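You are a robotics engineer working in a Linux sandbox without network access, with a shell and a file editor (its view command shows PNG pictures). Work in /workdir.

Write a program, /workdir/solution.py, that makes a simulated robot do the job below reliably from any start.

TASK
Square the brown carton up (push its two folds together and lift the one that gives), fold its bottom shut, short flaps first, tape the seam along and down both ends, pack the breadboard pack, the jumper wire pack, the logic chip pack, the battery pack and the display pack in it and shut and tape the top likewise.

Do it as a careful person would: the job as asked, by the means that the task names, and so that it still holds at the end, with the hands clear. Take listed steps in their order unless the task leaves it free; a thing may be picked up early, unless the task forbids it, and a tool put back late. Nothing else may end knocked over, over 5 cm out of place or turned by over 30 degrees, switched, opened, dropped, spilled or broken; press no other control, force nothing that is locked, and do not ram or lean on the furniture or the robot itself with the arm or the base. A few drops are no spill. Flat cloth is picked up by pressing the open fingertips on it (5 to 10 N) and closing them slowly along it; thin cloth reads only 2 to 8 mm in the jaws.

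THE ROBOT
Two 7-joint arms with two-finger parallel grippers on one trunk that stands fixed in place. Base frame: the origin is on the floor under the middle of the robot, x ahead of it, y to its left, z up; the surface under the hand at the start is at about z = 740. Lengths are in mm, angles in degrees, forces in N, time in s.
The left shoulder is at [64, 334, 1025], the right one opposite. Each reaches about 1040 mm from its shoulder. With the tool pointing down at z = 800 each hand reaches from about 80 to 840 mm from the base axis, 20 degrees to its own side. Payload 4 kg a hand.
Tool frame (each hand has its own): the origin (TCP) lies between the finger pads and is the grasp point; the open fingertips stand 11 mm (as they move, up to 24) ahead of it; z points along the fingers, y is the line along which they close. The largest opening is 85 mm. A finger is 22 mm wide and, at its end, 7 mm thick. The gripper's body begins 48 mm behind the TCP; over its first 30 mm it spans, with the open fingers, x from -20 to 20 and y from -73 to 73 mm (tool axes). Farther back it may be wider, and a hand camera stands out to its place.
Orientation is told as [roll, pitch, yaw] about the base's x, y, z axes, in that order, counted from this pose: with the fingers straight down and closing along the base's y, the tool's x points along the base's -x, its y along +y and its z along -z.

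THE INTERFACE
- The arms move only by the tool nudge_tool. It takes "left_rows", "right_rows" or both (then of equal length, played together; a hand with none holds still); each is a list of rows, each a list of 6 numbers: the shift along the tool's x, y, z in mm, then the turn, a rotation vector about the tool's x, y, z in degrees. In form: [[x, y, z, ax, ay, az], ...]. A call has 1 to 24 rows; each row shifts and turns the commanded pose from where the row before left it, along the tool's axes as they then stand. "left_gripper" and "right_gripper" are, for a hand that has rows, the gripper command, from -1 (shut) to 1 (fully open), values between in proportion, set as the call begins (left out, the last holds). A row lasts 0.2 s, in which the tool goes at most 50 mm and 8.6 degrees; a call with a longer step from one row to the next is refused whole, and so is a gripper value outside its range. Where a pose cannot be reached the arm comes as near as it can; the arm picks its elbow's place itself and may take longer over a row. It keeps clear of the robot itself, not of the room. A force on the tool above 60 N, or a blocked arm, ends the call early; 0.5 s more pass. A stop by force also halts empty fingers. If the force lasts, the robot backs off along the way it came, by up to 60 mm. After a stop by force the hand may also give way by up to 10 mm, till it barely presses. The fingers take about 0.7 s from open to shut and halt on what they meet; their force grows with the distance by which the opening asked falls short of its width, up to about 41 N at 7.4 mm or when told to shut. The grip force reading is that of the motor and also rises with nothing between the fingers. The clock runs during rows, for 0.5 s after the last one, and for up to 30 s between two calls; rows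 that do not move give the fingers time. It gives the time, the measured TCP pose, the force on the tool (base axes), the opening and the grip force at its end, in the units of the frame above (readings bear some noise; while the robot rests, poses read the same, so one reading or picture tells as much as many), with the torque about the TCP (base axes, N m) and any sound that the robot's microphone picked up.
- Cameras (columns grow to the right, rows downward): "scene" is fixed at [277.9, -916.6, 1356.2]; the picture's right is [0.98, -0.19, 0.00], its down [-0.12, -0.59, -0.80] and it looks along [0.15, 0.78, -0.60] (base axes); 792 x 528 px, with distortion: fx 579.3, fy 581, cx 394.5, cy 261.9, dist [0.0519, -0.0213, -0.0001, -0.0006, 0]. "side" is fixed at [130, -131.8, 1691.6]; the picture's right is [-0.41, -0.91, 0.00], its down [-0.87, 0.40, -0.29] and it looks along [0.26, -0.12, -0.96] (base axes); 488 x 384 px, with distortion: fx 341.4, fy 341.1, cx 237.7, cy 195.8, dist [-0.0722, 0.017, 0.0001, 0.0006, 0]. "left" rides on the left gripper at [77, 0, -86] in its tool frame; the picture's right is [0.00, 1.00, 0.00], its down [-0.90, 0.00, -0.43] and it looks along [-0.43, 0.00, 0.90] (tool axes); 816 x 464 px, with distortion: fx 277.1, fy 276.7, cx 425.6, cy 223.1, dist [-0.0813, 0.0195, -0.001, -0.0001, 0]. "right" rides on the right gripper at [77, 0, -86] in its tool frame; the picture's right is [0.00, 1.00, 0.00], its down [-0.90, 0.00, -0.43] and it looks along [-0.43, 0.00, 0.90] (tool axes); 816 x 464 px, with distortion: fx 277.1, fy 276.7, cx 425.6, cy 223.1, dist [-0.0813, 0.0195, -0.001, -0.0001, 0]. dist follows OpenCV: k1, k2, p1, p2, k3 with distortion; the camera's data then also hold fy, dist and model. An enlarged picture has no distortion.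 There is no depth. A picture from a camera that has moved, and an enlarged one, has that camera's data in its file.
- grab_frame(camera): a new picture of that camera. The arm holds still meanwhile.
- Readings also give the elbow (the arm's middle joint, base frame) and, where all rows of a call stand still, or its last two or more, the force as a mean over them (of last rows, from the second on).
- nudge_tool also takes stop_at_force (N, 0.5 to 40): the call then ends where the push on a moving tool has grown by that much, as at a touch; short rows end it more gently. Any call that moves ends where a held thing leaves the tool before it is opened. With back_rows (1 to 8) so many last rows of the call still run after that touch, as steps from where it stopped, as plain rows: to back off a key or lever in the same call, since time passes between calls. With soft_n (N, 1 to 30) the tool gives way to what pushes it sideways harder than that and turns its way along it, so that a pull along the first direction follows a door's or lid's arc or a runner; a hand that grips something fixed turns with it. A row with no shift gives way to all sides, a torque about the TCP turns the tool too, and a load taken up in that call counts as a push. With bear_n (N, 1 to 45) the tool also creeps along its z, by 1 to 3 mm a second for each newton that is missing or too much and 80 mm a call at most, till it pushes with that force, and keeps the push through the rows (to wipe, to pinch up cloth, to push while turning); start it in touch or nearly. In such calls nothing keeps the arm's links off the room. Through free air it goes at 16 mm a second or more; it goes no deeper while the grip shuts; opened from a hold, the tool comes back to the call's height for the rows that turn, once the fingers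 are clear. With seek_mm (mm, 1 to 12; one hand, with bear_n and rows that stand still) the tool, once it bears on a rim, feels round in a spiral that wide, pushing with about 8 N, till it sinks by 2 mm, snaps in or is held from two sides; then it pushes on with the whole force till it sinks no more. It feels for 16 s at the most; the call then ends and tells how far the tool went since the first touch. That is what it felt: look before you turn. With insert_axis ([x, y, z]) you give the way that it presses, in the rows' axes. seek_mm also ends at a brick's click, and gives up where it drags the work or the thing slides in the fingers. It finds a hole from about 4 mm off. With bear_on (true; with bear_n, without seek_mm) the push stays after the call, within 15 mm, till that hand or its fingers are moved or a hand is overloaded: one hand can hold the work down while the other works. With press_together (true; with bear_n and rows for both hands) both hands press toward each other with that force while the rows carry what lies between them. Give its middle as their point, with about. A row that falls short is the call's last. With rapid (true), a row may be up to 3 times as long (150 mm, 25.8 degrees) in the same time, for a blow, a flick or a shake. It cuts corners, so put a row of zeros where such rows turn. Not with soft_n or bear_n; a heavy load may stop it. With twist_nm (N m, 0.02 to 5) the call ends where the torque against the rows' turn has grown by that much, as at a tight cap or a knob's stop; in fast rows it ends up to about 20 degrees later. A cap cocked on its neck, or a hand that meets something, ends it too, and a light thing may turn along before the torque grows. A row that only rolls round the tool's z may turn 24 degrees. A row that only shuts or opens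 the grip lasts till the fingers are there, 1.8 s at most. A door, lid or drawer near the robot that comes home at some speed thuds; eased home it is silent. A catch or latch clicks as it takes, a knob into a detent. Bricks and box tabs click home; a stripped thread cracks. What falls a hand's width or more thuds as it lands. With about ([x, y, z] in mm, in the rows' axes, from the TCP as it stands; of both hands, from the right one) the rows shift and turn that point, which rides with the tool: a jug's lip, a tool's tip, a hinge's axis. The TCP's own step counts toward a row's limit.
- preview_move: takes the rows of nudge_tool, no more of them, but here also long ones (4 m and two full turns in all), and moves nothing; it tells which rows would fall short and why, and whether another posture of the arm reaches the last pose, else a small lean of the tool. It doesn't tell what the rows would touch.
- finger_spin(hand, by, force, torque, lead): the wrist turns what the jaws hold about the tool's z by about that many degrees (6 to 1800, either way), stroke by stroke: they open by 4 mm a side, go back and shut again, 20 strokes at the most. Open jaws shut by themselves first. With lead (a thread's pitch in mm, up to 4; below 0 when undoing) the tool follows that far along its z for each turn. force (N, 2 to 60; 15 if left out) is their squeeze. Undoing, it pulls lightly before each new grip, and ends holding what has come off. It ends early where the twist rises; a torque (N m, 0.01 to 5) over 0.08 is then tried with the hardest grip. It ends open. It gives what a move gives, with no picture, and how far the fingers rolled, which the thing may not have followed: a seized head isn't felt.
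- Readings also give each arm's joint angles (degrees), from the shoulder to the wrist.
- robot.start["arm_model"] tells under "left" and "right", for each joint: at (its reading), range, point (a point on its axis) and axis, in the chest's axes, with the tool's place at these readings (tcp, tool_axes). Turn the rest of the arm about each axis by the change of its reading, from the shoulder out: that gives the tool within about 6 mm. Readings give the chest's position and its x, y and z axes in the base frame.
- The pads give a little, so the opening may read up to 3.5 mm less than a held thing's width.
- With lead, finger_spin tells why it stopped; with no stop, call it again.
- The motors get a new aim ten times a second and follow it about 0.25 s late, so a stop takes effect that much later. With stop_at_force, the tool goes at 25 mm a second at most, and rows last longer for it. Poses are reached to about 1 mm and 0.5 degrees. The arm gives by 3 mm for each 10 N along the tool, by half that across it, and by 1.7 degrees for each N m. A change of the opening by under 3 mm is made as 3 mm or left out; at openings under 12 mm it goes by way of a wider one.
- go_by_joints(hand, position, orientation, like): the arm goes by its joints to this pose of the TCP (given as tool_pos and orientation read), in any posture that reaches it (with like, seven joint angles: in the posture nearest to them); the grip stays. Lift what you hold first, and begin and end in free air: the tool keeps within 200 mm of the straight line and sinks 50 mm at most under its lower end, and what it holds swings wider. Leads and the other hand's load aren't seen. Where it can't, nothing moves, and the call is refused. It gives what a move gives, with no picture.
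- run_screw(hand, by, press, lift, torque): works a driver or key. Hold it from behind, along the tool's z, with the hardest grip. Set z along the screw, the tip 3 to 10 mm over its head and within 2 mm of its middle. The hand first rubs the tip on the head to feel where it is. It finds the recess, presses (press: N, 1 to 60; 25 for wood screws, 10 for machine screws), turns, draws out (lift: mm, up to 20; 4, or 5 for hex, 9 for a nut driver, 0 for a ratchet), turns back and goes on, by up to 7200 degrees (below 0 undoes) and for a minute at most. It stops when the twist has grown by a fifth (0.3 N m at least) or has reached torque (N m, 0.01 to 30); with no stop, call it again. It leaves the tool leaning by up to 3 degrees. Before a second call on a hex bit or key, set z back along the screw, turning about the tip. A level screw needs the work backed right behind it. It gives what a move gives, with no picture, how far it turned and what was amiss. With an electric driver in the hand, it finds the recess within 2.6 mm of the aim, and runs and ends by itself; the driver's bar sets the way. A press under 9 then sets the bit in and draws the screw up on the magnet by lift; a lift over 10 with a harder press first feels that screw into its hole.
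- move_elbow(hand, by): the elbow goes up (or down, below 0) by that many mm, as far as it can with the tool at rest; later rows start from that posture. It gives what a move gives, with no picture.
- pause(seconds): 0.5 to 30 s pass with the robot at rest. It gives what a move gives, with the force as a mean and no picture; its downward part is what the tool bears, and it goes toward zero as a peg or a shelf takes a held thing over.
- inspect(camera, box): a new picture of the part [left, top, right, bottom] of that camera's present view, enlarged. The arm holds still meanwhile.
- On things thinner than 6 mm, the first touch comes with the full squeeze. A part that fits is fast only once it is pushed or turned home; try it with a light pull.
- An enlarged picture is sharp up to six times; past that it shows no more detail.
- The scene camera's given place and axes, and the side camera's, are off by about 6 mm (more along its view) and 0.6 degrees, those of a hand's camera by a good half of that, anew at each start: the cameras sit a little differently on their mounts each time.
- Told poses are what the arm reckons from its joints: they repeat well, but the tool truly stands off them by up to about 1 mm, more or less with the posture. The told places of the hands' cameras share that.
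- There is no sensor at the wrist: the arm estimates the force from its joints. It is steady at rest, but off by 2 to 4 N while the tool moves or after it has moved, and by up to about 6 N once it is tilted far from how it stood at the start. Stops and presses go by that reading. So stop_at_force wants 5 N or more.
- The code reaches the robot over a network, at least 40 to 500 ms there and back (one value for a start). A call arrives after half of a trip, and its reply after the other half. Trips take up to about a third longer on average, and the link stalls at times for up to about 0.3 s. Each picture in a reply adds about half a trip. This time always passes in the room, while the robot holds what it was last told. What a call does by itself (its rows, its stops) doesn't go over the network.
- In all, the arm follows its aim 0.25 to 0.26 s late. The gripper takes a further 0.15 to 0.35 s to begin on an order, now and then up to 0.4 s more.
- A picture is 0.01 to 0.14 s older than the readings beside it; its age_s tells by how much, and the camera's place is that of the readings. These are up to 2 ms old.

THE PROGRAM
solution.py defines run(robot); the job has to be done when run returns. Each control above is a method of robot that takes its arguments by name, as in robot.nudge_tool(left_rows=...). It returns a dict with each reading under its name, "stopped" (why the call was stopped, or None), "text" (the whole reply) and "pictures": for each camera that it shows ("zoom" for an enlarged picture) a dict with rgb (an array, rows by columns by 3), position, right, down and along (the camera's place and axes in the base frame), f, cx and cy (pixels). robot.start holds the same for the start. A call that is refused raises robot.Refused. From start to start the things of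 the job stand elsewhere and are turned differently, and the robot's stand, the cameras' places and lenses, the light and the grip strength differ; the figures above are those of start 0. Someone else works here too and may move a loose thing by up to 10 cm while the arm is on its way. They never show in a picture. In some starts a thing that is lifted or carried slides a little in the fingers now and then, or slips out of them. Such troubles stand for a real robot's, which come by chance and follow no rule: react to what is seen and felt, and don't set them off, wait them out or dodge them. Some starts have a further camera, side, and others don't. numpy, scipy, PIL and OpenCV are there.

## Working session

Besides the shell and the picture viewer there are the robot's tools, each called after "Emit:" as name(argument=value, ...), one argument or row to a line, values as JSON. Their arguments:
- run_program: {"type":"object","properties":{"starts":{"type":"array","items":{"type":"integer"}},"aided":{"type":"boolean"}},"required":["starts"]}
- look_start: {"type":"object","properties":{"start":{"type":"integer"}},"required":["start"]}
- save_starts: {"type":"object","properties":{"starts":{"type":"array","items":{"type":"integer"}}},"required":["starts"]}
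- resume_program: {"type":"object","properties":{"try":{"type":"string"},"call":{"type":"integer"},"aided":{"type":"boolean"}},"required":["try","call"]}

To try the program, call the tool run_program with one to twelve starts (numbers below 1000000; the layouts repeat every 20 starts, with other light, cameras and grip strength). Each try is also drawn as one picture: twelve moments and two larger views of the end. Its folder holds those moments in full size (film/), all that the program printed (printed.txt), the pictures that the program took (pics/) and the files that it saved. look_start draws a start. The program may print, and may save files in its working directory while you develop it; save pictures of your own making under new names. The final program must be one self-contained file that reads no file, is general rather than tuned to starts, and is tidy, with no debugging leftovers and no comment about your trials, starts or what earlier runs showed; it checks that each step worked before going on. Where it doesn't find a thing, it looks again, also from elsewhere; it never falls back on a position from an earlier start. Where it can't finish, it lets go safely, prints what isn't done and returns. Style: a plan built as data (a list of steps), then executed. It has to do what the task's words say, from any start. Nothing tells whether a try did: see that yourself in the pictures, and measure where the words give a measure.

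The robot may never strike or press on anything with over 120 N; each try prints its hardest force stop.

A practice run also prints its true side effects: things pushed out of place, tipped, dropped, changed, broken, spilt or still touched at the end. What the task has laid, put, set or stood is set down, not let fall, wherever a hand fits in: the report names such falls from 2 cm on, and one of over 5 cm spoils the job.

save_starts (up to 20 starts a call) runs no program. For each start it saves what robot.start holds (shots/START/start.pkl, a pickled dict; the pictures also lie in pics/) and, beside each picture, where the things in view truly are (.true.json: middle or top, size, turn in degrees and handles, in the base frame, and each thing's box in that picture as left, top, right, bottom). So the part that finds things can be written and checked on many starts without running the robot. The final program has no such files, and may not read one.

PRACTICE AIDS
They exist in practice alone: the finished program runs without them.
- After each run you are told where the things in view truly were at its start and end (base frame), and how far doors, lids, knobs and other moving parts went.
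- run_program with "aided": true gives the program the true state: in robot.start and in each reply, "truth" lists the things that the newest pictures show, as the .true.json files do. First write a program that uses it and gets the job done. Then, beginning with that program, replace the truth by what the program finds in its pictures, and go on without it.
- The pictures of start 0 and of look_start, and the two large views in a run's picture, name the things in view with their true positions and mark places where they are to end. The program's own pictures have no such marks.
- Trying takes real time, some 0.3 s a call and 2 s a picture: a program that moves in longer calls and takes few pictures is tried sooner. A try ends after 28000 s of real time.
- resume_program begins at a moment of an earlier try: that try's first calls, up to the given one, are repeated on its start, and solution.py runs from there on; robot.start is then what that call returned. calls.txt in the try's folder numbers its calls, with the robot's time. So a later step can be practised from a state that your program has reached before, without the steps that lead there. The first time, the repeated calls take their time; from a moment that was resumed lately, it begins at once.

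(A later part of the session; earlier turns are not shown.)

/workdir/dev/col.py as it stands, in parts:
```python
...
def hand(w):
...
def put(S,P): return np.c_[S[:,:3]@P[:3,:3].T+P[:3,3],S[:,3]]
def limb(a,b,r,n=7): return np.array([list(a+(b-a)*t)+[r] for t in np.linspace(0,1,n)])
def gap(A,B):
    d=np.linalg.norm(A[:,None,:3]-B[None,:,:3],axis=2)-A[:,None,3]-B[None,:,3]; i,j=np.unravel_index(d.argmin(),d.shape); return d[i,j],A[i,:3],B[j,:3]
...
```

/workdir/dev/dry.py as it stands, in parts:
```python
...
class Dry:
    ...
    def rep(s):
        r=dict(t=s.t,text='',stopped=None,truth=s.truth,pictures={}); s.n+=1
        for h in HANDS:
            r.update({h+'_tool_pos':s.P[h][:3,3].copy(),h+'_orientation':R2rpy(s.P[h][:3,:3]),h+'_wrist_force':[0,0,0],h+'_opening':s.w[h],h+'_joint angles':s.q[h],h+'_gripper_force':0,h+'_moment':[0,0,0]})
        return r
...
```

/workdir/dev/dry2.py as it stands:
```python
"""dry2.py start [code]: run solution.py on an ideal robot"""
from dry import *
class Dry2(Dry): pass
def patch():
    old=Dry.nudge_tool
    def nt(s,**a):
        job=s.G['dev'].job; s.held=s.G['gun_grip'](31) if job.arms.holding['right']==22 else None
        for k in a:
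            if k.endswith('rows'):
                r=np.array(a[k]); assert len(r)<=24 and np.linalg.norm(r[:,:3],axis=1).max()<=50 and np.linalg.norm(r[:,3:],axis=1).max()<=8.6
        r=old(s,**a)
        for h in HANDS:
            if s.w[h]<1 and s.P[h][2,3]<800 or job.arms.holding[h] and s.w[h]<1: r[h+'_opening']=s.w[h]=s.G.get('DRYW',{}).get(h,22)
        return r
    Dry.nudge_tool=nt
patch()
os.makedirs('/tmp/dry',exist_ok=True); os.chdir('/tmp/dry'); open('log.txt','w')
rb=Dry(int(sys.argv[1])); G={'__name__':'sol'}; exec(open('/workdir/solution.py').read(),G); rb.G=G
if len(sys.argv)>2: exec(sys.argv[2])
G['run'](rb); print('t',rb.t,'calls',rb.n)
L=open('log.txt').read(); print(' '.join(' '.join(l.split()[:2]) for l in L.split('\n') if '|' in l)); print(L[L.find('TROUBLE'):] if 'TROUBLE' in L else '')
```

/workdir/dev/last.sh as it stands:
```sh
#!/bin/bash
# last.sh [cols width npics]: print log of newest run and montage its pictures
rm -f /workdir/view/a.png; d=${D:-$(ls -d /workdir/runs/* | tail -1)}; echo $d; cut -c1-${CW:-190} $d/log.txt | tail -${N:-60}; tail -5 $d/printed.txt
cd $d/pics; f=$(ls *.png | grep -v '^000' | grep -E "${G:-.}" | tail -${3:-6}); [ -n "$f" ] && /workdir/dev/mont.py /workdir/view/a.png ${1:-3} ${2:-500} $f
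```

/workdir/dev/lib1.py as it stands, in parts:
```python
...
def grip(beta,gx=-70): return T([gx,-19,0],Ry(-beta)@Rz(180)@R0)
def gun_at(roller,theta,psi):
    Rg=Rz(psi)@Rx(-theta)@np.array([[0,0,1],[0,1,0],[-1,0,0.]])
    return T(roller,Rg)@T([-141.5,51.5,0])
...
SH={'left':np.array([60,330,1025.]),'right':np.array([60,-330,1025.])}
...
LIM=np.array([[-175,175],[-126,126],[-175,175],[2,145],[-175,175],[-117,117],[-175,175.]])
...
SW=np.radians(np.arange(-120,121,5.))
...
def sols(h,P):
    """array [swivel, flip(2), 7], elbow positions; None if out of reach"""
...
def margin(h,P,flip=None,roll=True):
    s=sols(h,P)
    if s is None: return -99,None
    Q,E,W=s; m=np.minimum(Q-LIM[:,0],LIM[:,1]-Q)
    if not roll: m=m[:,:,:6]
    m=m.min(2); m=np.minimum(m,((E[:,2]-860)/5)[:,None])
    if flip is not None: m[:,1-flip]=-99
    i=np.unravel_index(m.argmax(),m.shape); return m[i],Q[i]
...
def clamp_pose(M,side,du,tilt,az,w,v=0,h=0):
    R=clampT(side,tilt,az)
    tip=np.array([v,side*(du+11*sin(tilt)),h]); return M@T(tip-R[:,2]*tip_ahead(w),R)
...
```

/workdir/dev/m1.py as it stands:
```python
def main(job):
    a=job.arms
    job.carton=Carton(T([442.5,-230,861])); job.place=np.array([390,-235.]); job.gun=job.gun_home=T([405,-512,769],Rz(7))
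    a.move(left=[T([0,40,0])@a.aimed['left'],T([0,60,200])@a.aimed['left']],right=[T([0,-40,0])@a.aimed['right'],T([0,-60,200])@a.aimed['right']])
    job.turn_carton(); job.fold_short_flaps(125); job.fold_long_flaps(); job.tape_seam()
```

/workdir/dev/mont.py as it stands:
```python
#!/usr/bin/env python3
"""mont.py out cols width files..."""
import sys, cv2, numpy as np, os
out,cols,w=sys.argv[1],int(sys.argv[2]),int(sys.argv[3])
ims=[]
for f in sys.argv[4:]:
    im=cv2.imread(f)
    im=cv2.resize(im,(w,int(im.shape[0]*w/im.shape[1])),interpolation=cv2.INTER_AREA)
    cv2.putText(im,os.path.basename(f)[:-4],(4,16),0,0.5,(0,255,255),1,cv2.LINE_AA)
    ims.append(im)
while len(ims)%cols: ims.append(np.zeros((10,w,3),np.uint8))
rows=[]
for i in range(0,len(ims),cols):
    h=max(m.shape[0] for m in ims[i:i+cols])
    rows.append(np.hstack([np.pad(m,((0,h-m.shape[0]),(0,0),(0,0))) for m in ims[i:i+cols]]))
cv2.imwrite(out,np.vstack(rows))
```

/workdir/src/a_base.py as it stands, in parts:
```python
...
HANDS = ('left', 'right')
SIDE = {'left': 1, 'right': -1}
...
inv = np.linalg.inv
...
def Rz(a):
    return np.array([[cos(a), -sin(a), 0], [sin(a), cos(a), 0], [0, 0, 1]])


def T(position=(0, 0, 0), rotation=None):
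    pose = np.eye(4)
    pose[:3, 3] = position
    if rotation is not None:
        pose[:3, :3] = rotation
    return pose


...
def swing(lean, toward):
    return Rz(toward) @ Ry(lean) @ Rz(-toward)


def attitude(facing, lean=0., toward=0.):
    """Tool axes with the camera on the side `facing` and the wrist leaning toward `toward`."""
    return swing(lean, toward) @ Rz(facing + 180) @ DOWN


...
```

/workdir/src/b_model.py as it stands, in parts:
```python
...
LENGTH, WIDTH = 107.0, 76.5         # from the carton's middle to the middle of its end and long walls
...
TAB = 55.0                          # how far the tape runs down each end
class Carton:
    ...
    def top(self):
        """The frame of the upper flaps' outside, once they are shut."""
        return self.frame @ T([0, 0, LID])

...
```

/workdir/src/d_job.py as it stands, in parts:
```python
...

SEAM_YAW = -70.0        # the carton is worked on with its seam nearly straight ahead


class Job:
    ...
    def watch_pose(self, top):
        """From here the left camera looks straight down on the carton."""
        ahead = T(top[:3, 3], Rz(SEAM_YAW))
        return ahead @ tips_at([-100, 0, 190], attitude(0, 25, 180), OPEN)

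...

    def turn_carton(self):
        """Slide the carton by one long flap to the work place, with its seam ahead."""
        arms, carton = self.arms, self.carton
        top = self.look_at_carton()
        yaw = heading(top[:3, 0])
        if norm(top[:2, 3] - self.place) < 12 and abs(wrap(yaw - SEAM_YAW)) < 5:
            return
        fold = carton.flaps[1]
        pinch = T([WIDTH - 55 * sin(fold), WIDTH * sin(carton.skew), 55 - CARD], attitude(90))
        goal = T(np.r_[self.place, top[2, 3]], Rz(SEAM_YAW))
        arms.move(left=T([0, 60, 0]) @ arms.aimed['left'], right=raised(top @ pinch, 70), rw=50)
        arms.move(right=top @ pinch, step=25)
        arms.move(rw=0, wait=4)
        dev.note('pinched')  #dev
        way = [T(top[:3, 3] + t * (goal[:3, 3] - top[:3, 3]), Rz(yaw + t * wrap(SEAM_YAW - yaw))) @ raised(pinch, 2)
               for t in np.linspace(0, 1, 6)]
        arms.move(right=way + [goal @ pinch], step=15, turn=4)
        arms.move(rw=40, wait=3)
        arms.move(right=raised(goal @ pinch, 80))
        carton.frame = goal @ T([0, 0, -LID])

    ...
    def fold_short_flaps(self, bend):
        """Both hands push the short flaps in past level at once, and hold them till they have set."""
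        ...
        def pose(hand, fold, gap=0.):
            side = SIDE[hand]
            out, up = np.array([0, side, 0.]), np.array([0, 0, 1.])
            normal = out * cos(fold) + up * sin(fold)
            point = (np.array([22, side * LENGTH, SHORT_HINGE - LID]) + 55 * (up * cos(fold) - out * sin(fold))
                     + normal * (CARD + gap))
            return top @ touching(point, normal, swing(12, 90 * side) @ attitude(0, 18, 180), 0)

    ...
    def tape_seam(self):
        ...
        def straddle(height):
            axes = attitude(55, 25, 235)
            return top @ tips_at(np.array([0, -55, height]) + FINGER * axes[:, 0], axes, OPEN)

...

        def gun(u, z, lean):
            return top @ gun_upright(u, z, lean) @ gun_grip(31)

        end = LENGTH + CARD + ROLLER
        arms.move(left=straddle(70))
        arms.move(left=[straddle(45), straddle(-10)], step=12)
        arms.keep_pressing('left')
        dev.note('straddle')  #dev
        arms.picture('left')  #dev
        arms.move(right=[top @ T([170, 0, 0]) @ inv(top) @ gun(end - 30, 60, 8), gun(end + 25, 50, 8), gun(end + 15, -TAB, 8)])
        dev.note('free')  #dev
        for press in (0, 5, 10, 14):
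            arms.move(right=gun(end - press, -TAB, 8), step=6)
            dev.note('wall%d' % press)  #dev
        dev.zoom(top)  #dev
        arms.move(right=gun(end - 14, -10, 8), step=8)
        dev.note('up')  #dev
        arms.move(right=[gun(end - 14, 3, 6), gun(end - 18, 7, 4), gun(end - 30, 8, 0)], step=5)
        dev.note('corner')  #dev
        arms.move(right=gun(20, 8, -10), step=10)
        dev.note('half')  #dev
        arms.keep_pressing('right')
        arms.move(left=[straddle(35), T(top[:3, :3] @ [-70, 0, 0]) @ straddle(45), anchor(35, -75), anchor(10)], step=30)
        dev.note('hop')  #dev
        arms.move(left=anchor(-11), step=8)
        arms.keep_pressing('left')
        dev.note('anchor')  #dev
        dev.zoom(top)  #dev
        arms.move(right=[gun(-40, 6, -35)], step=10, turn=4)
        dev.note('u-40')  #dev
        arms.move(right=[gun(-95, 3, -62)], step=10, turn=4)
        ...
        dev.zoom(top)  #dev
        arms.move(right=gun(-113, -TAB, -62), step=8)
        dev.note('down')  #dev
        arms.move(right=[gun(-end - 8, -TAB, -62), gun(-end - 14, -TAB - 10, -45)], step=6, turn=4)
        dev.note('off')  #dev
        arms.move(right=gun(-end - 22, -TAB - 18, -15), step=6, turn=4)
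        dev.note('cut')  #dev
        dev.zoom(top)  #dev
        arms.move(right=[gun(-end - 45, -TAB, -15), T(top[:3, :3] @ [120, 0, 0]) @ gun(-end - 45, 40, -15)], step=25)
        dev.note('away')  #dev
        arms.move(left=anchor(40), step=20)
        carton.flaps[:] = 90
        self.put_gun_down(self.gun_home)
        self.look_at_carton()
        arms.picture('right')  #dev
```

```bash
cd /workdir; ./py - <<'E'
import re
s=open('src/d_job.py').read()
s=s.replace("swing(12, 90 * side)","swing(17, 90 * side)")
s=s.replace("[top @ T([170, 0, 0]) @ inv(top) @ gun(end - 30, 60, 8), gun(end + 25, 50, 8), gun(end + 15, -TAB, 8)]","[gun(20, 30, 0, 140), gun(end + 20, 10, 4, 110), gun(end + 20, -20, 8), gun(end + 15, -TAB, 8)]")
s=s.replace("""def gun(u, z, lean):
            return top @ gun_upright""","""def gun(u, z, lean, x=0):
            return top @ T([x, 0, 0]) @ gun_upright""")
s=s.replace("T(top[:3, :3] @ [120, 0, 0]) @ gun(-end - 45, 40, -15)","gun(-end - 45, 30, -15, 120)")
s=s.replace("gun(20, 8, -10)","gun(38, 8, -5)").replace("straddle(35), T(top[:3, :3] @ [-70, 0, 0]) @ straddle(45)","straddle(15), T(top[:3, :3] @ [-80, -10, 0]) @ straddle(25)")
open('src/d_job.py','w').write(s)
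E
cat > /tmp/i1.txt <<'E'
for h in HANDS:
    rb.P[h]=clamp_pose(T([442.5,-230,861]),SIDE[h],135,32,45,70); rb.q[h]=margin(h,rb.P[h],0)[1]
rb.start.update(rb.rep())
E
./build dev/m1.py; ./py dev/dry2.py 17 "$(cat /tmp/i1.txt)"
```

```text
  call 2 right margin -2 [-57.  62. -58.  57. -11. 119.  63.]
  call 3 right margin -2 [-57.  60. -58.  56.  -9. 119.  56.]
  call 14 right margin 5 [-104.   22. -161.  140.   36.   63. -148.]
  call 15 right margin 2 [ -26.    9.  -66.  143.   56.   38. -159.]
  call 15 gap 23 [ 407.6 -221.1 1001.7] [ 367.6 -235.7 1001.7]
  call 17 right margin 2 [ -26.    9.  -66.  143.   56.   38. -159.]
  call 17 gap 22 [ 407.6 -221.2 1006.2] [ 367.7 -235.7 1006.2]
  call 25 gap 20 [ 396.4 -194.2 1097.6] [ 407.1 -282.  1083.8]
  call 26 gap 9 [ 396.4 -194.2 1097.6] [ 399.6 -237.9 1098.8]
  call 30 gap 22 [ 401.7 -208.7 1051.8] [ 419.2 -262.5 1053.6]
  call 31 gap 16 [ 438.4 -210.   931.4] [ 437.1 -235.6  936.6]
  call 37 right margin 4 [-105.  100. -122.  141.   86.   92.  -27.]
  call 39 right margin 4 [-103.  103. -120.  141.   89.   92.  -27.]
  call 40 right margin 5 [-100.  110. -113.  140.  101.   93.  -26.]
  call 42 right margin 5 [ -99.  105. -117.  140.   95.   93.  -28.]
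  call 49 right margin 1 [-30.  69. -85.  30.  12. 116. -98.]
  call 57 gap 15 [ 416.8 -172.6  934.4] [ 423.3 -201.6  934.8]
  call 58 gap 16 [ 416.8 -172.6  927.4] [ 423.3 -201.6  934.8]
  call 59 gap 17 [ 329.4 -204.4  913.4] [ 346.9 -233.6  914.8]
  call 60 gap 15 [ 329.4 -204.4  913.4] [ 337.4 -236.1  911.4]
  call 68 right margin 5 [-105.   79.  -88.  140.  101.   54.  -34.]
  call 69 right margin 5 [-105.   81.  -85.  140.  105.   54.  -35.]
  call 70 right margin 5 [-105.   81.  -85.  140.  105.   54.  -35.]
  call 71 right margin 4 [-109.   77.  -90.  141.   97.   53.  -30.]
t 159.00000000000003 calls 74
pinched #6 beside #13 bent #14 bridge #22 n20 #23 n50 #24 n90 #26 f35 #28 f68 #29 f90 #31 gun #42 straddle #46 free #48 wall0 #49 wall5 #50 wall10 #51 wall14 #52 up #53 corner #54 half #55 hop #56 anchor #57 u-40 #58 end #59 over #60 down #61 off #62 cut #63 away #64 down #68
```

```bash
cd /workdir
./py - <<'E'
s=open('src/d_job.py').read()
s=s.replace("""SEAM_YAW = -70.0        # the carton is worked on with its seam nearly straight ahead
""","""ACROSS = -20.0          # the carton's yaw with a short flap by each hand
AHEAD = -70.0           # and with a long flap by each hand, the seam nearly straight ahead
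""")
s=s.replace("Rz(SEAM_YAW)","Rz(AHEAD)",2)
s=s.replace('''def turn_carton(self):
        """Slide the carton by one long flap to the work place, with its seam ahead."""''','''def turn_carton(self, wanted):
        """Slide the carton by one long flap to the work place, and turn it to the yaw wanted."""''').replace("SEAM_YAW","wanted")
s=s.replace("np.array([22, side * LENGTH","np.array([0, side * LENGTH").replace("swing(17, 90 * side) @ attitude(0, 18, 180)","attitude(90 * side, 12, 90 * side)")
s=s.replace("[gun(20, 30, 0, 140), gun(end + 20, 10, 4, 110), gun(end + 20, -20, 8), gun(end + 15, -TAB, 8)]","[gun(0, 30, -10, 140), gun(end, 30, -5, 10), gun(end + 20, 0, 0), gun(end + 15, -TAB, 8)]")
open('src/d_job.py','w').write(s)
s=open('dev/m1.py').read()
s=s.replace("job.turn_carton(); job.fold_short_flaps(125);","job.turn_carton(ACROSS); job.fold_short_flaps(125); job.turn_carton(AHEAD);")
open('dev/m1.py','w').write(s)
E
./build dev/m1.py; ./py dev/dry2.py 17 "$(cat /tmp/i1.txt)"; sed -n '56,60p' runs/015_start17/calls.txt
```

```text
  call 2 right margin -2 [-57.  62. -58.  57. -11. 119.  63.]
  call 3 right margin -2 [-57.  60. -58.  56.  -9. 119.  56.]
  call 15 gap 23 [ 405.8 -214.8 1029.4] [ 389.2 -260.6 1029.4]
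  call 17 gap 23 [ 406.  -214.5 1033.8] [ 389.1 -261.  1033.8]
  call 33 gap 20 [ 396.4 -194.2 1097.6] [ 407.1 -282.  1083.8]
  call 34 gap 9 [ 396.4 -194.2 1097.6] [ 399.6 -237.9 1098.8]
  call 38 gap 22 [ 401.7 -208.7 1051.8] [ 419.2 -262.5 1053.6]
  call 39 gap 16 [ 438.4 -210.   931.4] [ 437.1 -235.6  936.6]
  call 45 right margin 4 [-98.  34. -47. 141. -60.   4. 126.]
  call 47 right margin 4 [-98.  39. -51. 141. -47.  -3. 113.]
  call 48 right margin 5 [-96.  56. -58. 140. -55. -22. 122.]
  call 50 right margin 5 [-97.  48. -59. 140. -65. -15. 128.]
  call 65 gap 15 [ 416.8 -172.6  934.4] [ 423.3 -201.6  934.8]
  call 66 gap 16 [ 416.8 -172.6  927.4] [ 423.3 -201.6  934.8]
  call 67 gap 17 [ 329.4 -204.4  913.4] [ 346.9 -233.6  914.8]
  call 68 right margin 4 [-119.  101. -122.  134. -171.  -77.  120.]
  call 68 gap 15 [ 329.4 -204.4  913.4] [ 337.4 -236.1  911.4]
  call 69 right margin 3 [-122.  101. -121.  134. -172.  -80.  121.]
  call 76 right margin 5 [-101.  104. -111.  140.  -82.  -88.  152.]
  call 77 right margin 5 [-102.  107. -109.  140.  -79.  -88.  154.]
  call 78 right margin 5 [-102.  107. -109.  140.  -79.  -88.  154.]
  call 79 right margin 4 [-104.  102. -113.  141.  -86.  -88.  153.]
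t 179.99999999999997 calls 82
pinched #6 beside #13 bent #14 pinched #22 bridge #30 n20 #31 n50 #32 n90 #34 f35 #36 f68 #37 f90 #39 gun #50 straddle #54 free #56 wall0 #57 wall5 #58 wall10 #59 wall14 #60 up #61 corner #62 half #63 hop #64 anchor #65 u-40 #66 end #67 over #68 down #69 off #70 cut #71 away #72 down #76

56 114.6 s nudge_tool
57 116.1 s nudge_tool
58 119.0 s pause
59 119.4 s inspect
```

Emit:
resume_program(
  try="015_start17",
  call=58,
  aided=true,
)

```text
start 17: the program ran to its end; ended at 302 s after 78 calls; force stops 1, the hardest at 62 N; side effects: parcel front bottom is still touched; tape gun is still touched; picture: runs/032_start17/film.png
truly, at the start (base frame, mm): brown carton middle [382.0, -163.0, 742.0], turned -77.0 degrees; breadboard pack middle [479.0, 35.0, 753.0], turned 83.0 degrees; brown carton inside top [344.0, -172.0, 818.0], turned -77.0 degrees; jumper wire pack middle [499.0, 118.0, 758.0], turned 83.0 degrees; logic chip pack middle [365.0, 47.0, 756.0], turned 83.0 degrees; battery pack middle [397.0, 128.0, 757.0], turned 83.0 degrees; display pack middle [306.0, 138.0, 755.0], turned 83.0 degrees; brown carton back wall middle [417.0, -309.0, 751.0], turned to 178.0 degrees (shut 90.0, open 0.0); brown carton back top flap middle [498.0, -289.0, 751.0], turned to 0.0 degrees (shut 90.0, open 0.0); brown carton back bottom flap middle [335.0, -328.0, 751.0], turned to 0.0 degrees (shut 90.0, open 0.0); red tape gun middle [405.0, -512.0, 769.0], turned 7.0 degrees; brown carton front top flap middle [464.0, -144.0, 742.0], turned to 0.0 degrees (shut 90.0, open 0.0); black goods tray middle [405.0, 84.0, 746.0], turned 83.0 degrees; brown carton left wall middle [375.0, -134.0, 748.0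], turned to 2.0 degrees (shut 90.0, open 0.0); brown carton left top flap middle [453.0, -115.0, 748.0], turned to 0.0 degrees (shut 90.0, open 0.0); brown carton front bottom flap middle [301.0, -182.0, 742.0], turned to 0.0 degrees (shut 90.0, open 0.0)
truly, at the end (base frame, mm): brown carton middle [354.0, -168.0, 861.0], turned -160.0 degrees; breadboard pack middle [484.0, 16.0, 753.0], turned 83.0 degrees; brown carton inside top [380.0, -240.0, 901.0], turned -160.0 degrees; jumper wire pack middle [504.0, 99.0, 758.0], turned 83.0 degrees; logic chip pack middle [374.0, 10.0, 756.0], turned 83.0 degrees; battery pack middle [402.0, 109.0, 757.0], turned 83.0 degrees; display pack middle [312.0, 120.0, 755.0], turned 83.0 degrees; brown carton front bottom flap middle [367.0, -204.0, 907.0], turned to 90.3 degrees (shut 90.0, open 0.0); red tape gun middle [214.0, -301.0, 1034.0], turned 18.0 degrees; brown carton left bottom flap middle [446.0, -217.0, 903.0], turned to 90.0 degrees (shut 90.0, open 0.0); brown carton back bottom flap middle [396.0, -276.0, 907.0], turned to 90.3 degrees (shut 90.0, open 0.0); brown carton right bottom flap middle [317.0, -263.0, 903.0], turned to 90.0 degrees (shut 90.0, open 0.0); brown carton left wall middle [482.0, -203.0, 861.0], turned to 90.6 degrees (shut 90.0, open 0.0); brown carton right wall middle [281.0, -277.0, 861.0], turned to 90.6 degrees (shut 90.0, open 0.0); brown carton front top flap middle [354.0, -167.0, 778.0], turned to -1.2 degrees (shut 90.0, open 0.0); brown carton back wall middle [409.0, -312.0, 861.0], turned to 89.4 degrees (shut 90.0, open 0.0)
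truly, parts that move: brown carton back wall turns from 90 (shut) to 0 (open) degrees: 178 at the start, 45 to 178 on the way, 89.4 at the end; brown carton back top flap turns from 90 (shut) to 0 (open) degrees: 0 at the start, -1.1 to 2.3 on the way, 1 at the end; brown carton back bottom flap turns from 90 (shut) to 0 (open) degrees: 0 at the start, 0 to 90.3 on the way, 90.3 at the end; brown carton front top flap turns from 90 (shut) to 0 (open) degrees: 0 at the start, -1.4 to 1.7 on the way, -1.2 at the end; brown carton left wall turns from 90 (shut) to 0 (open) degrees: 2 at the start, 2 to 135 on the way, 90.6 at the end; brown carton left top flap turns from 90 (shut) to 0 (open) degrees: 0 at the start, 0 to 0 on the way, -0 at the end; brown carton front bottom flap turns from 90 (shut) to 0 (open) degrees: 0 at the start, 0 to 90.3 on the way, 90.3 at the end; brown carton left bottom flap turns from 90 (shut) to 0 (open) degrees: 0 at the start, 0 to 122.8 on the way, 90 at the end
```

```bash
cd /workdir; N=70 G=zoom dev/last.sh 3 560 9
```

```text
/workdir/runs/032_start17
  carton #3 (442.5,-230.0,861.0) yaw -0.3 moved (0.0,0.0,0.0) -0.3 skew 0.3 flaps (0.2,0.0,-0.0,-0.0)
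pinched #6 t136 |l d(-0.9,1.1,0.1) F(1,-2,-1) w85 |r d(-0.3,0.4,0.7) F(2,-1,1) w4 | C(365,-230,861)y-90 t90
  carton #11 (390.2,-233.5,861.0) yaw -20.0 moved (0.2,1.5,0.0) 0.0 skew -0.9 flaps (0.2,0.0,-0.0,-0.0)
beside #13 t154 |l d(-1.2,0.4,0.6) F(1,1,-1) w0 |r d(-0.5,0.3,0.6) F(2,1,-1) w0 | C(318,-206,861)y-110 t90
bent #14 t158 |l d(-1.0,-1.2,1.5) F(1,-3,3) w0 |r d(-0.2,1.0,0.9) F(1,4,3) w0 | C(319,-205,861)y-110 t90 lbf=122 rbf=123
  carton #21 (391.0,-232.8,861.0) yaw -20.3 moved (0.8,0.8,0.0) -0.3 skew -0.6 flaps (0.1,0.0,74.2,73.8)
pinched #24 t190 |l d(-1.2,-1.6,0.5) F(1,-1,-0) w85 |r d(-0.3,0.1,0.9) F(1,1,1) w4 | C(319,-205,861)y-110 t90 lbf=74 rbf=74
  carton #29 (390.5,-234.0,861.0) yaw -70.3 moved (0.5,1.0,0.0) -0.3 skew -1.9 flaps (0.1,0.1,74.1,73.7)
bridge #32 t207 |l d(0.3,-2.5,0.8) F(0,1,1) w60 |r d(-0.6,0.5,1.4) F(0,3,2) w85 | C(367,-161,861)y-160 t90 lw=88
n20 #33 t210 |l d(0.2,-2.8,6.3) F(-4,1,8) w61 |r d(-0.7,0.5,1.7) F(1,2,2) w85 | C(368,-163,861)y-160 t90 btf=2 fbf=18 lw=88
n50 #34 t212 |l d(0.4,-2.5,2.4) F(-3,1,4) w60 |r d(-0.8,0.4,1.6) F(0,2,2) w85 | C(368,-163,861)y-160 t90 btf=2 fbf=49 lw=88
n90 #37 t218 |l d(1.4,-2.5,9.2) F(-1,2,12) w61 |r d(-0.5,0.3,0.6) F(-1,1,0) w60 | C(369,-165,861)y-160 t90 lw=88
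f35 #39 t222 |l d(-1.2,-2.9,8.7) F(-5,1,14) w62 |r d(2.6,0.4,2.2) F(7,2,2) w60 | C(368,-162,861)y-160 t90 bbf=32 lw=88
f68 #40 t224 |l d(-1.3,-3.0,8.7) F(-5,1,13) w62 |r d(1.7,0.7,2.8) F(6,1,4) w61 | C(367,-162,861)y-160 t90 bbf=68 lw=88
  TXT#42 stopped in row 4 (left hand): the held thing left the tool; the commanded pose is now the measured one
f90 #44 t230 |l d(0.3,-0.7,0.0) F(1,1,-2) w60 |r d(-0.3,0.3,4.5) F(0,1,17) w62 | C(366,-157,861)y-160 t90 fbf=52 lw=88
  TXT#46 stopped in row 5 (right hand): the held thing left the tool; the commanded pose is now the measured one
gun #56 t255 |l d(0.1,-0.0,-0.1) F(1,1,-1) w60 |r d(0.0,0.2,0.1) F(-1,1,-4) w22 M-0.73 | C(367,-159,861)y-160 t90 bbf=52 fbf=52 ftf=2 lbf=89 lw=88 rbf=89
  carton #58 (389.8,-232.5,861.0) yaw -70.0 moved (-0.8,1.5,0.0) 0.3 skew -2.6 flaps (52.1,52.1,88.7,88.7)
straddle #60 t264 |l d(1.7,0.8,8.7) F(0,-0,12) w87 |r d(0.3,0.3,0.1) F(0,2,-5) w22 M-0.68 | C(367,-159,861)y-160 t90 bbf=88 lw=88
free #62 t270 |l d(1.4,0.9,8.5) F(0,-0,12) w87 |r d(0.4,0.7,-0.9) F(-1,0,-5) w22 M-0.25 | C(366,-159,861)y-160 t90 bbf=88 lw=88
wall0 #63 t271 |l d(1.4,0.9,8.5) F(-0,-0,12) w87 |r d(0.9,0.4,-0.4) F(-1,1,-4) w22 M-0.09 | C(366,-159,861)y-160 t90 bbf=88 lw=88
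wall5 #64 t273 |l d(1.3,0.9,8.5) F(-1,-0,12) w87 |r d(0.5,2.1,-0.3) F(-1,2,-6) w22 M0.56 | C(366,-159,861)y-160 t90 bbf=88 lw=88
wall10 #65 t274 |l d(1.0,0.5,8.1) F(-1,-1,11) w87 |r d(0.7,2.7,0.7) F(-1,5,-5) w22 M0.66 | C(365,-160,861)y-160 t90 bbf=89 lw=88
wall14 #66 t275 |l d(1.3,-0.8,7.7) F(-2,-2,11) w87 |r d(0.9,3.3,0.8) F(-1,6,-5) w22 M0.84 | C(362,-161,861)y-160 t90 lw=88
up #68 t278 |l d(1.4,-1.0,7.6) F(-2,-2,10) w87 |r d(1.2,2.6,-0.7) F(0,5,-7) w22 M0.90 | C(361,-162,861)y-159 t90 lw=88
corner #69 t281 |l d(1.6,-1.5,7.4) F(-1,-2,10) w87 |r d(-0.1,2.9,3.3) F(-1,8,1) w22 M0.76 | C(356,-164,861)y-159 t90
  TXT#70 heard: rip
half #70 t283 |l d(1.3,-3.2,7.6) F(-1,-3,9) w87 |r d(-1.2,0.7,5.1) F(-1,2,8) w22 M-0.24 | C(354,-167,861)y-160 t90
  TXT#71 stopped in row 3 (left hand): the held thing left the tool; the commanded pose is now the measured one
hop #72 t289 |l d(0.3,-0.2,0.1) F(-1,1,-1) w85 |r d(-0.3,0.3,5.0) F(-0,-0,11) w22 M-0.73 | C(353,-166,861)y-160 t90
anchor #73 t290 |l d(1.6,-0.6,9.4) F(-1,1,15) w86 |r d(-0.3,0.3,4.7) F(0,0,10) w22 M-0.69 | C(354,-168,861)y-160 t90
  TXT#75 heard: rip, rip
u-40 #75 t296 |l d(1.9,-0.7,9.4) F(-1,1,15) w86 |r d(0.4,0.4,-0.0) F(0,0,1) w23 M0.48 | C(354,-168,861)y-160 t90
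  TXT#76 the right upper arm leant on something, up to 29 N
  TXT#76 heard: rip, rip
end #76 t299 |l d(2.0,-0.8,9.4) F(-1,0,15) w86 |r d(1.9,14.5,10.8) F(2,28,25) w22 M-0.75 | C(354,-168,861)y-160 t90
  TXT#77 right hand out of reach, approached as far as the arm can: row 3 (row 3: the arm would meet the robot's body; short by 3.0 mm and 0.0 degrees)
  TXT#77 the right upper arm leant on something, up to 31 N
  TXT#77 hardest press of base, trunk or arm so far: 31 N
TROUBLE a pose was out of reach g_flaps(); job.tape_seam()
                                                                                                       ~~~~~~~~~~~~~^^
  File "solution.py", line 558, in tape_seam
    arms.move(right=[gun(-108, 2, -62), gun(-113, -3, -62), gun(-114, -12, -62)], step=4)
    ~~~~~~~~~^^^^^^^^^^^^^^^^^^^^^^^^^^^^^^^^^^^^^^^^^^^^^^^^^^^^^^^^^^^^^^^^^^^^^^^^^^^^
  File "solution.py", line 233, in move
    raise Trouble('a pose was out of reach')
<run_path>.Trouble: a pose was out of reach

trouble #77 t301 |l d(0.0,0.0,0.0) F(-1,0,15) w86 |r d(0.0,0.0,0.0) F(2,26,29) w22 M-1.10 | C(354,-168,861)y-160 t90 [12.6, 45.0, -61.1, 114.7, 114.3, 24.9, -84.2] [-114.0, 36.4, -49.0, 133.
```

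View /workdir/view/a.png

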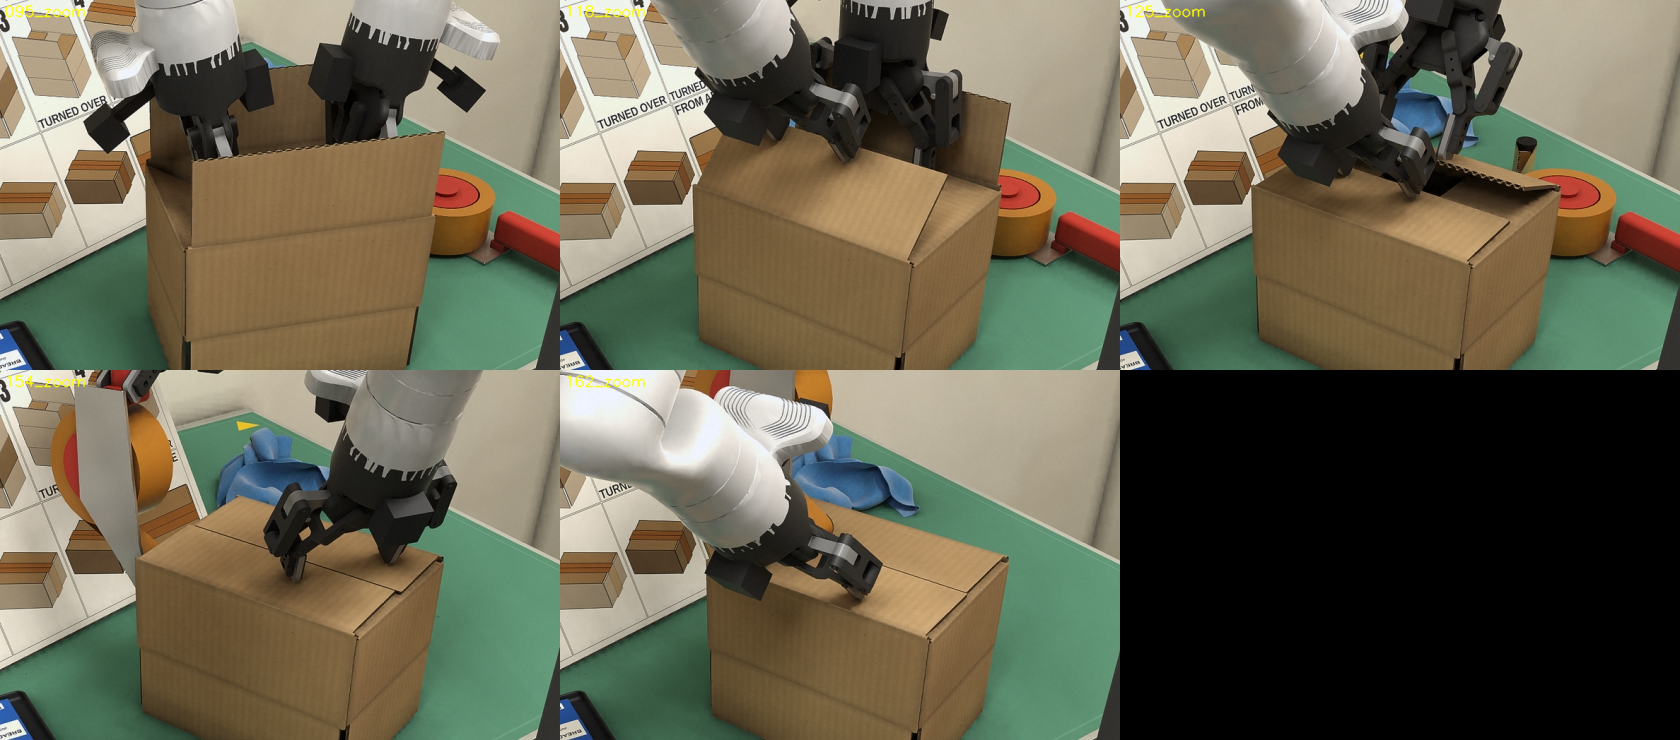

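View /workdir/runs/032_start17/film.png

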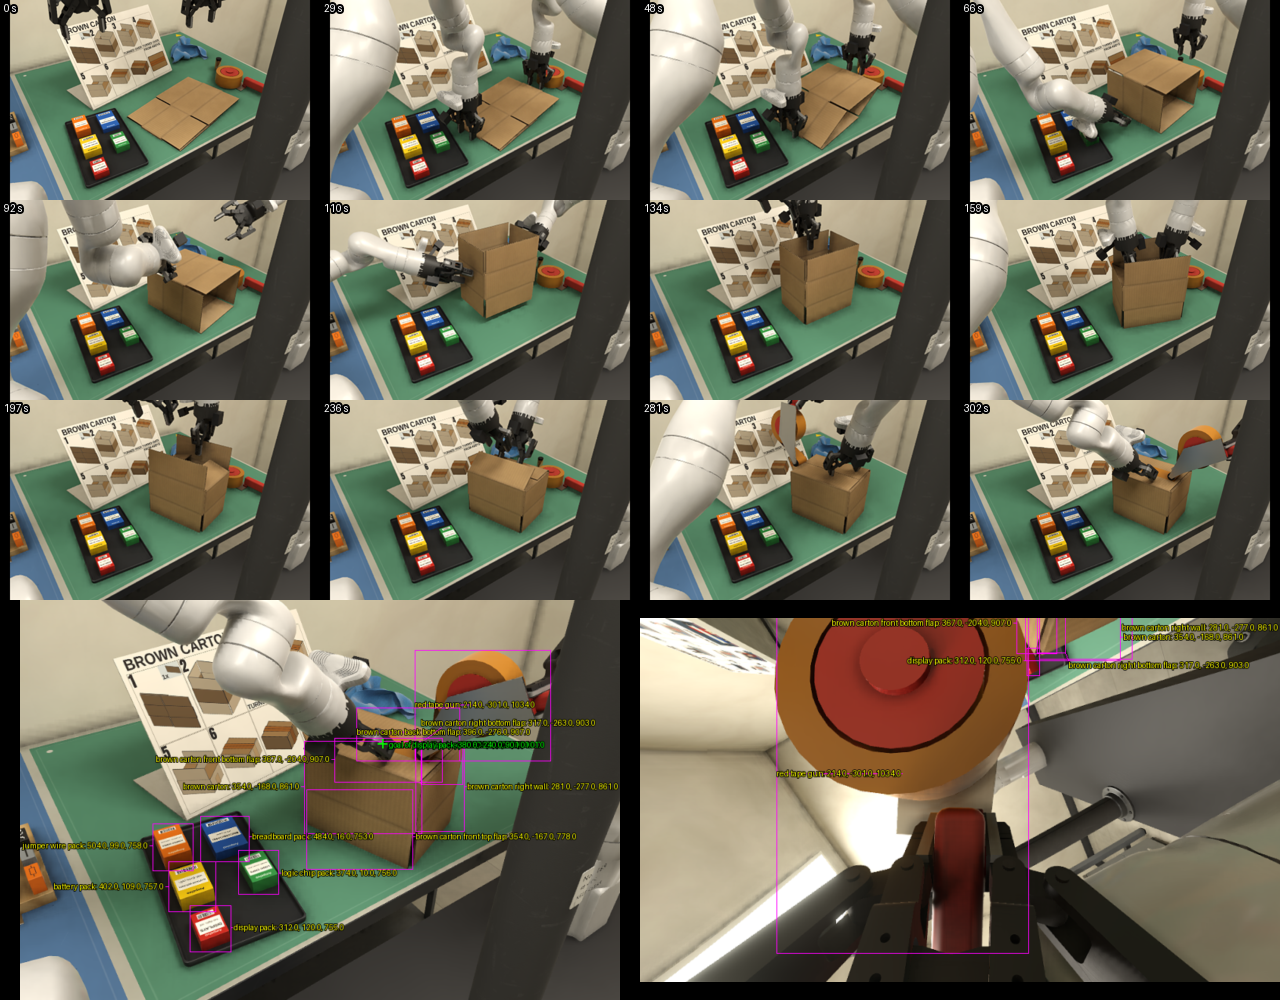

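```bash
cd /workdir
cat > dev/opt1.py <<'E'
from lib1 import *
import col,builtins,itertools
print=builtins.print
G=col.gun(); G=np.vstack([G,[[-140,-19,0,16]]])
COLM=col.limb(np.array([64,-334,740.]),np.array([64,-334,1035.]),52,8)
def ev(xc,yc,yaw,beta,thf,thn,z):
    S=T([xc,yc,z],Rz(yaw)); g=grip(beta,-45); out=[]
    for u,zz,th in ((140,20,0),(130,-55,thf),(121,0,thf*.7),(0,10,-15),(-110,5,thn),(-125,-55,thn)):
        Gp=S@gun_at([0,u,zz],th,0); P=Gp@g; s=sols('right',P)
        if s is None: out.append((-99,0)); continue
        Q,E,W=s; m=np.minimum(Q-LIM[:,0],LIM[:,1]-Q).min(2).max(1); m=np.minimum(m,(E[:,2]-880)/5); m[np.abs(np.degrees(SW))>95]=-99
        i=m.argmax(); A=col.put(G,Gp)
        gp=min(col.gap(A,COLM)[0],col.gap(A,col.limb(E[i],SH['right'],50,9))[0],col.gap(col.put(col.hand(22),P),COLM)[0])
        out.append((m[i],gp))
    o=np.array(out); return o[:3,0].min(),o[3:,0].min(),o[:,1].min()
for beta,thf in ((31,8),(31,22),(42,22)):
  print('beta',beta,'thf',thf)
  for xc,yc in ((360,-220),(360,-280),(400,-220),(400,-280),(450,-220),(450,-280)):
    print(xc,yc,'  '.join('%d:[%3.0f %3.0f %3.0f]'%(yaw,*np.min([ev(xc,yc,yaw,beta,thf,-60,z) for z in (836,909)],0)) for yaw in (-75,-68,-62,-56,-50,-44)))
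E
./py dev/opt1.py
```

```text
beta 31 thf 8
360 -220 -75:[ 34   1 -57]  -68:[ 28   8 -57]  -62:[ 23  14 -44]  -56:[ 19  20 -17]  -50:[ 14  22  17]  -44:[ 10  17  32]
360 -280 -75:[ 27  12 -53]  -68:[ 21  19 -28]  -62:[ 17  21   5]  -56:[ 13  16  21]  -50:[  9  12  31]  -44:[  6   7  44]
400 -220 -75:[ 28   1 -47]  -68:[ 22   9 -51]  -62:[ 16  16 -21]  -56:[ 11  23  13]  -50:[  6  24  38]  -44:[  1  18  57]
400 -280 -75:[ 21  12 -47]  -68:[ 15  20  -9]  -62:[ 10  25  26]  -56:[  6  19  43]  -50:[  1  14  56]  -44:[ -3   8  66]
450 -220 -75:[ 19   3 -23]  -68:[ 11  12 -21]  -62:[  4  20  10]  -56:[ -6  28  46]  -50:[-99  22   0]  -44:[-99  15   0]
450 -280 -75:[ 12  14 -21]  -68:[  4  22  19]  -62:[ -3  26  54]  -56:[-12  20  71]  -50:[-99  14   0]  -44:[-99   8   0]
beta 31 thf 22
360 -220 -75:[ 21   1 -57]  -68:[ 15   8 -57]  -62:[  9  14 -44]  -56:[  4  20 -17]  -50:[ -1  22  17]  -44:[ -5  17  32]
360 -280 -75:[ 14  12 -53]  -68:[  9  19 -28]  -62:[  5  21   5]  -56:[  0  16  21]  -50:[ -3  12  31]  -44:[ -6   7  44]
400 -220 -75:[ 11   1 -47]  -68:[  2   9 -51]  -62:[ -8  16 -21]  -56:[-99  23   0]  -50:[-99  24   0]  -44:[-99  18   0]
400 -280 -75:[  4  12 -47]  -68:[ -4  20  -9]  -62:[-14  25  26]  -56:[-99  19   0]  -50:[-99  14   0]  -44:[-99   8   0]
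450 -220 -75:[-99   3 -23]  -68:[-99  12 -21]  -62:[-99  20   0]  -56:[-99  28   0]  -50:[-99  22   0]  -44:[-99  15   0]
450 -280 -75:[-99  14 -21]  -68:[-99  22   0]  -62:[-99  26   0]  -56:[-99  20   0]  -50:[-99  14   0]  -44:[-99   8   0]
beta 42 thf 22
360 -220 -75:[ 15  -1 -66]  -68:[  9   5 -57]  -62:[  4  10 -43]  -56:[ -1  16 -10]  -50:[ -5  23  24]  -44:[ -9  22  47]
360 -280 -75:[  9   9 -52]  -68:[  5  16 -15]  -62:[  1  21  14]  -56:[ -3  21  35]  -50:[ -5  17  53]  -44:[ -8  12  65]
400 -220 -75:[  3  -3 -47]  -68:[ -9   5 -48]  -62:[-99  12 -24]  -56:[-99  18   0]  -50:[-99  25   0]  -44:[-99  24   0]
400 -280 -75:[ -3   8 -47]  -68:[-99  16  -6]  -62:[-99  22   0]  -56:[-99  25   0]  -50:[-99  20   0]  -44:[-99  14   0]
450 -220 -75:[-99  -2 -17]  -68:[-99   6 -29]  -62:[-99  14   0]  -56:[-99  22   0]  -50:[-99  25   0]  -44:[-99  20   0]
450 -280 -75:[-99   8 -29]  -68:[-99  17   0]  -62:[-99  25   0]  -56:[-99  24   0]  -50:[-99  18   0]  -44:[-99  13   0]
```

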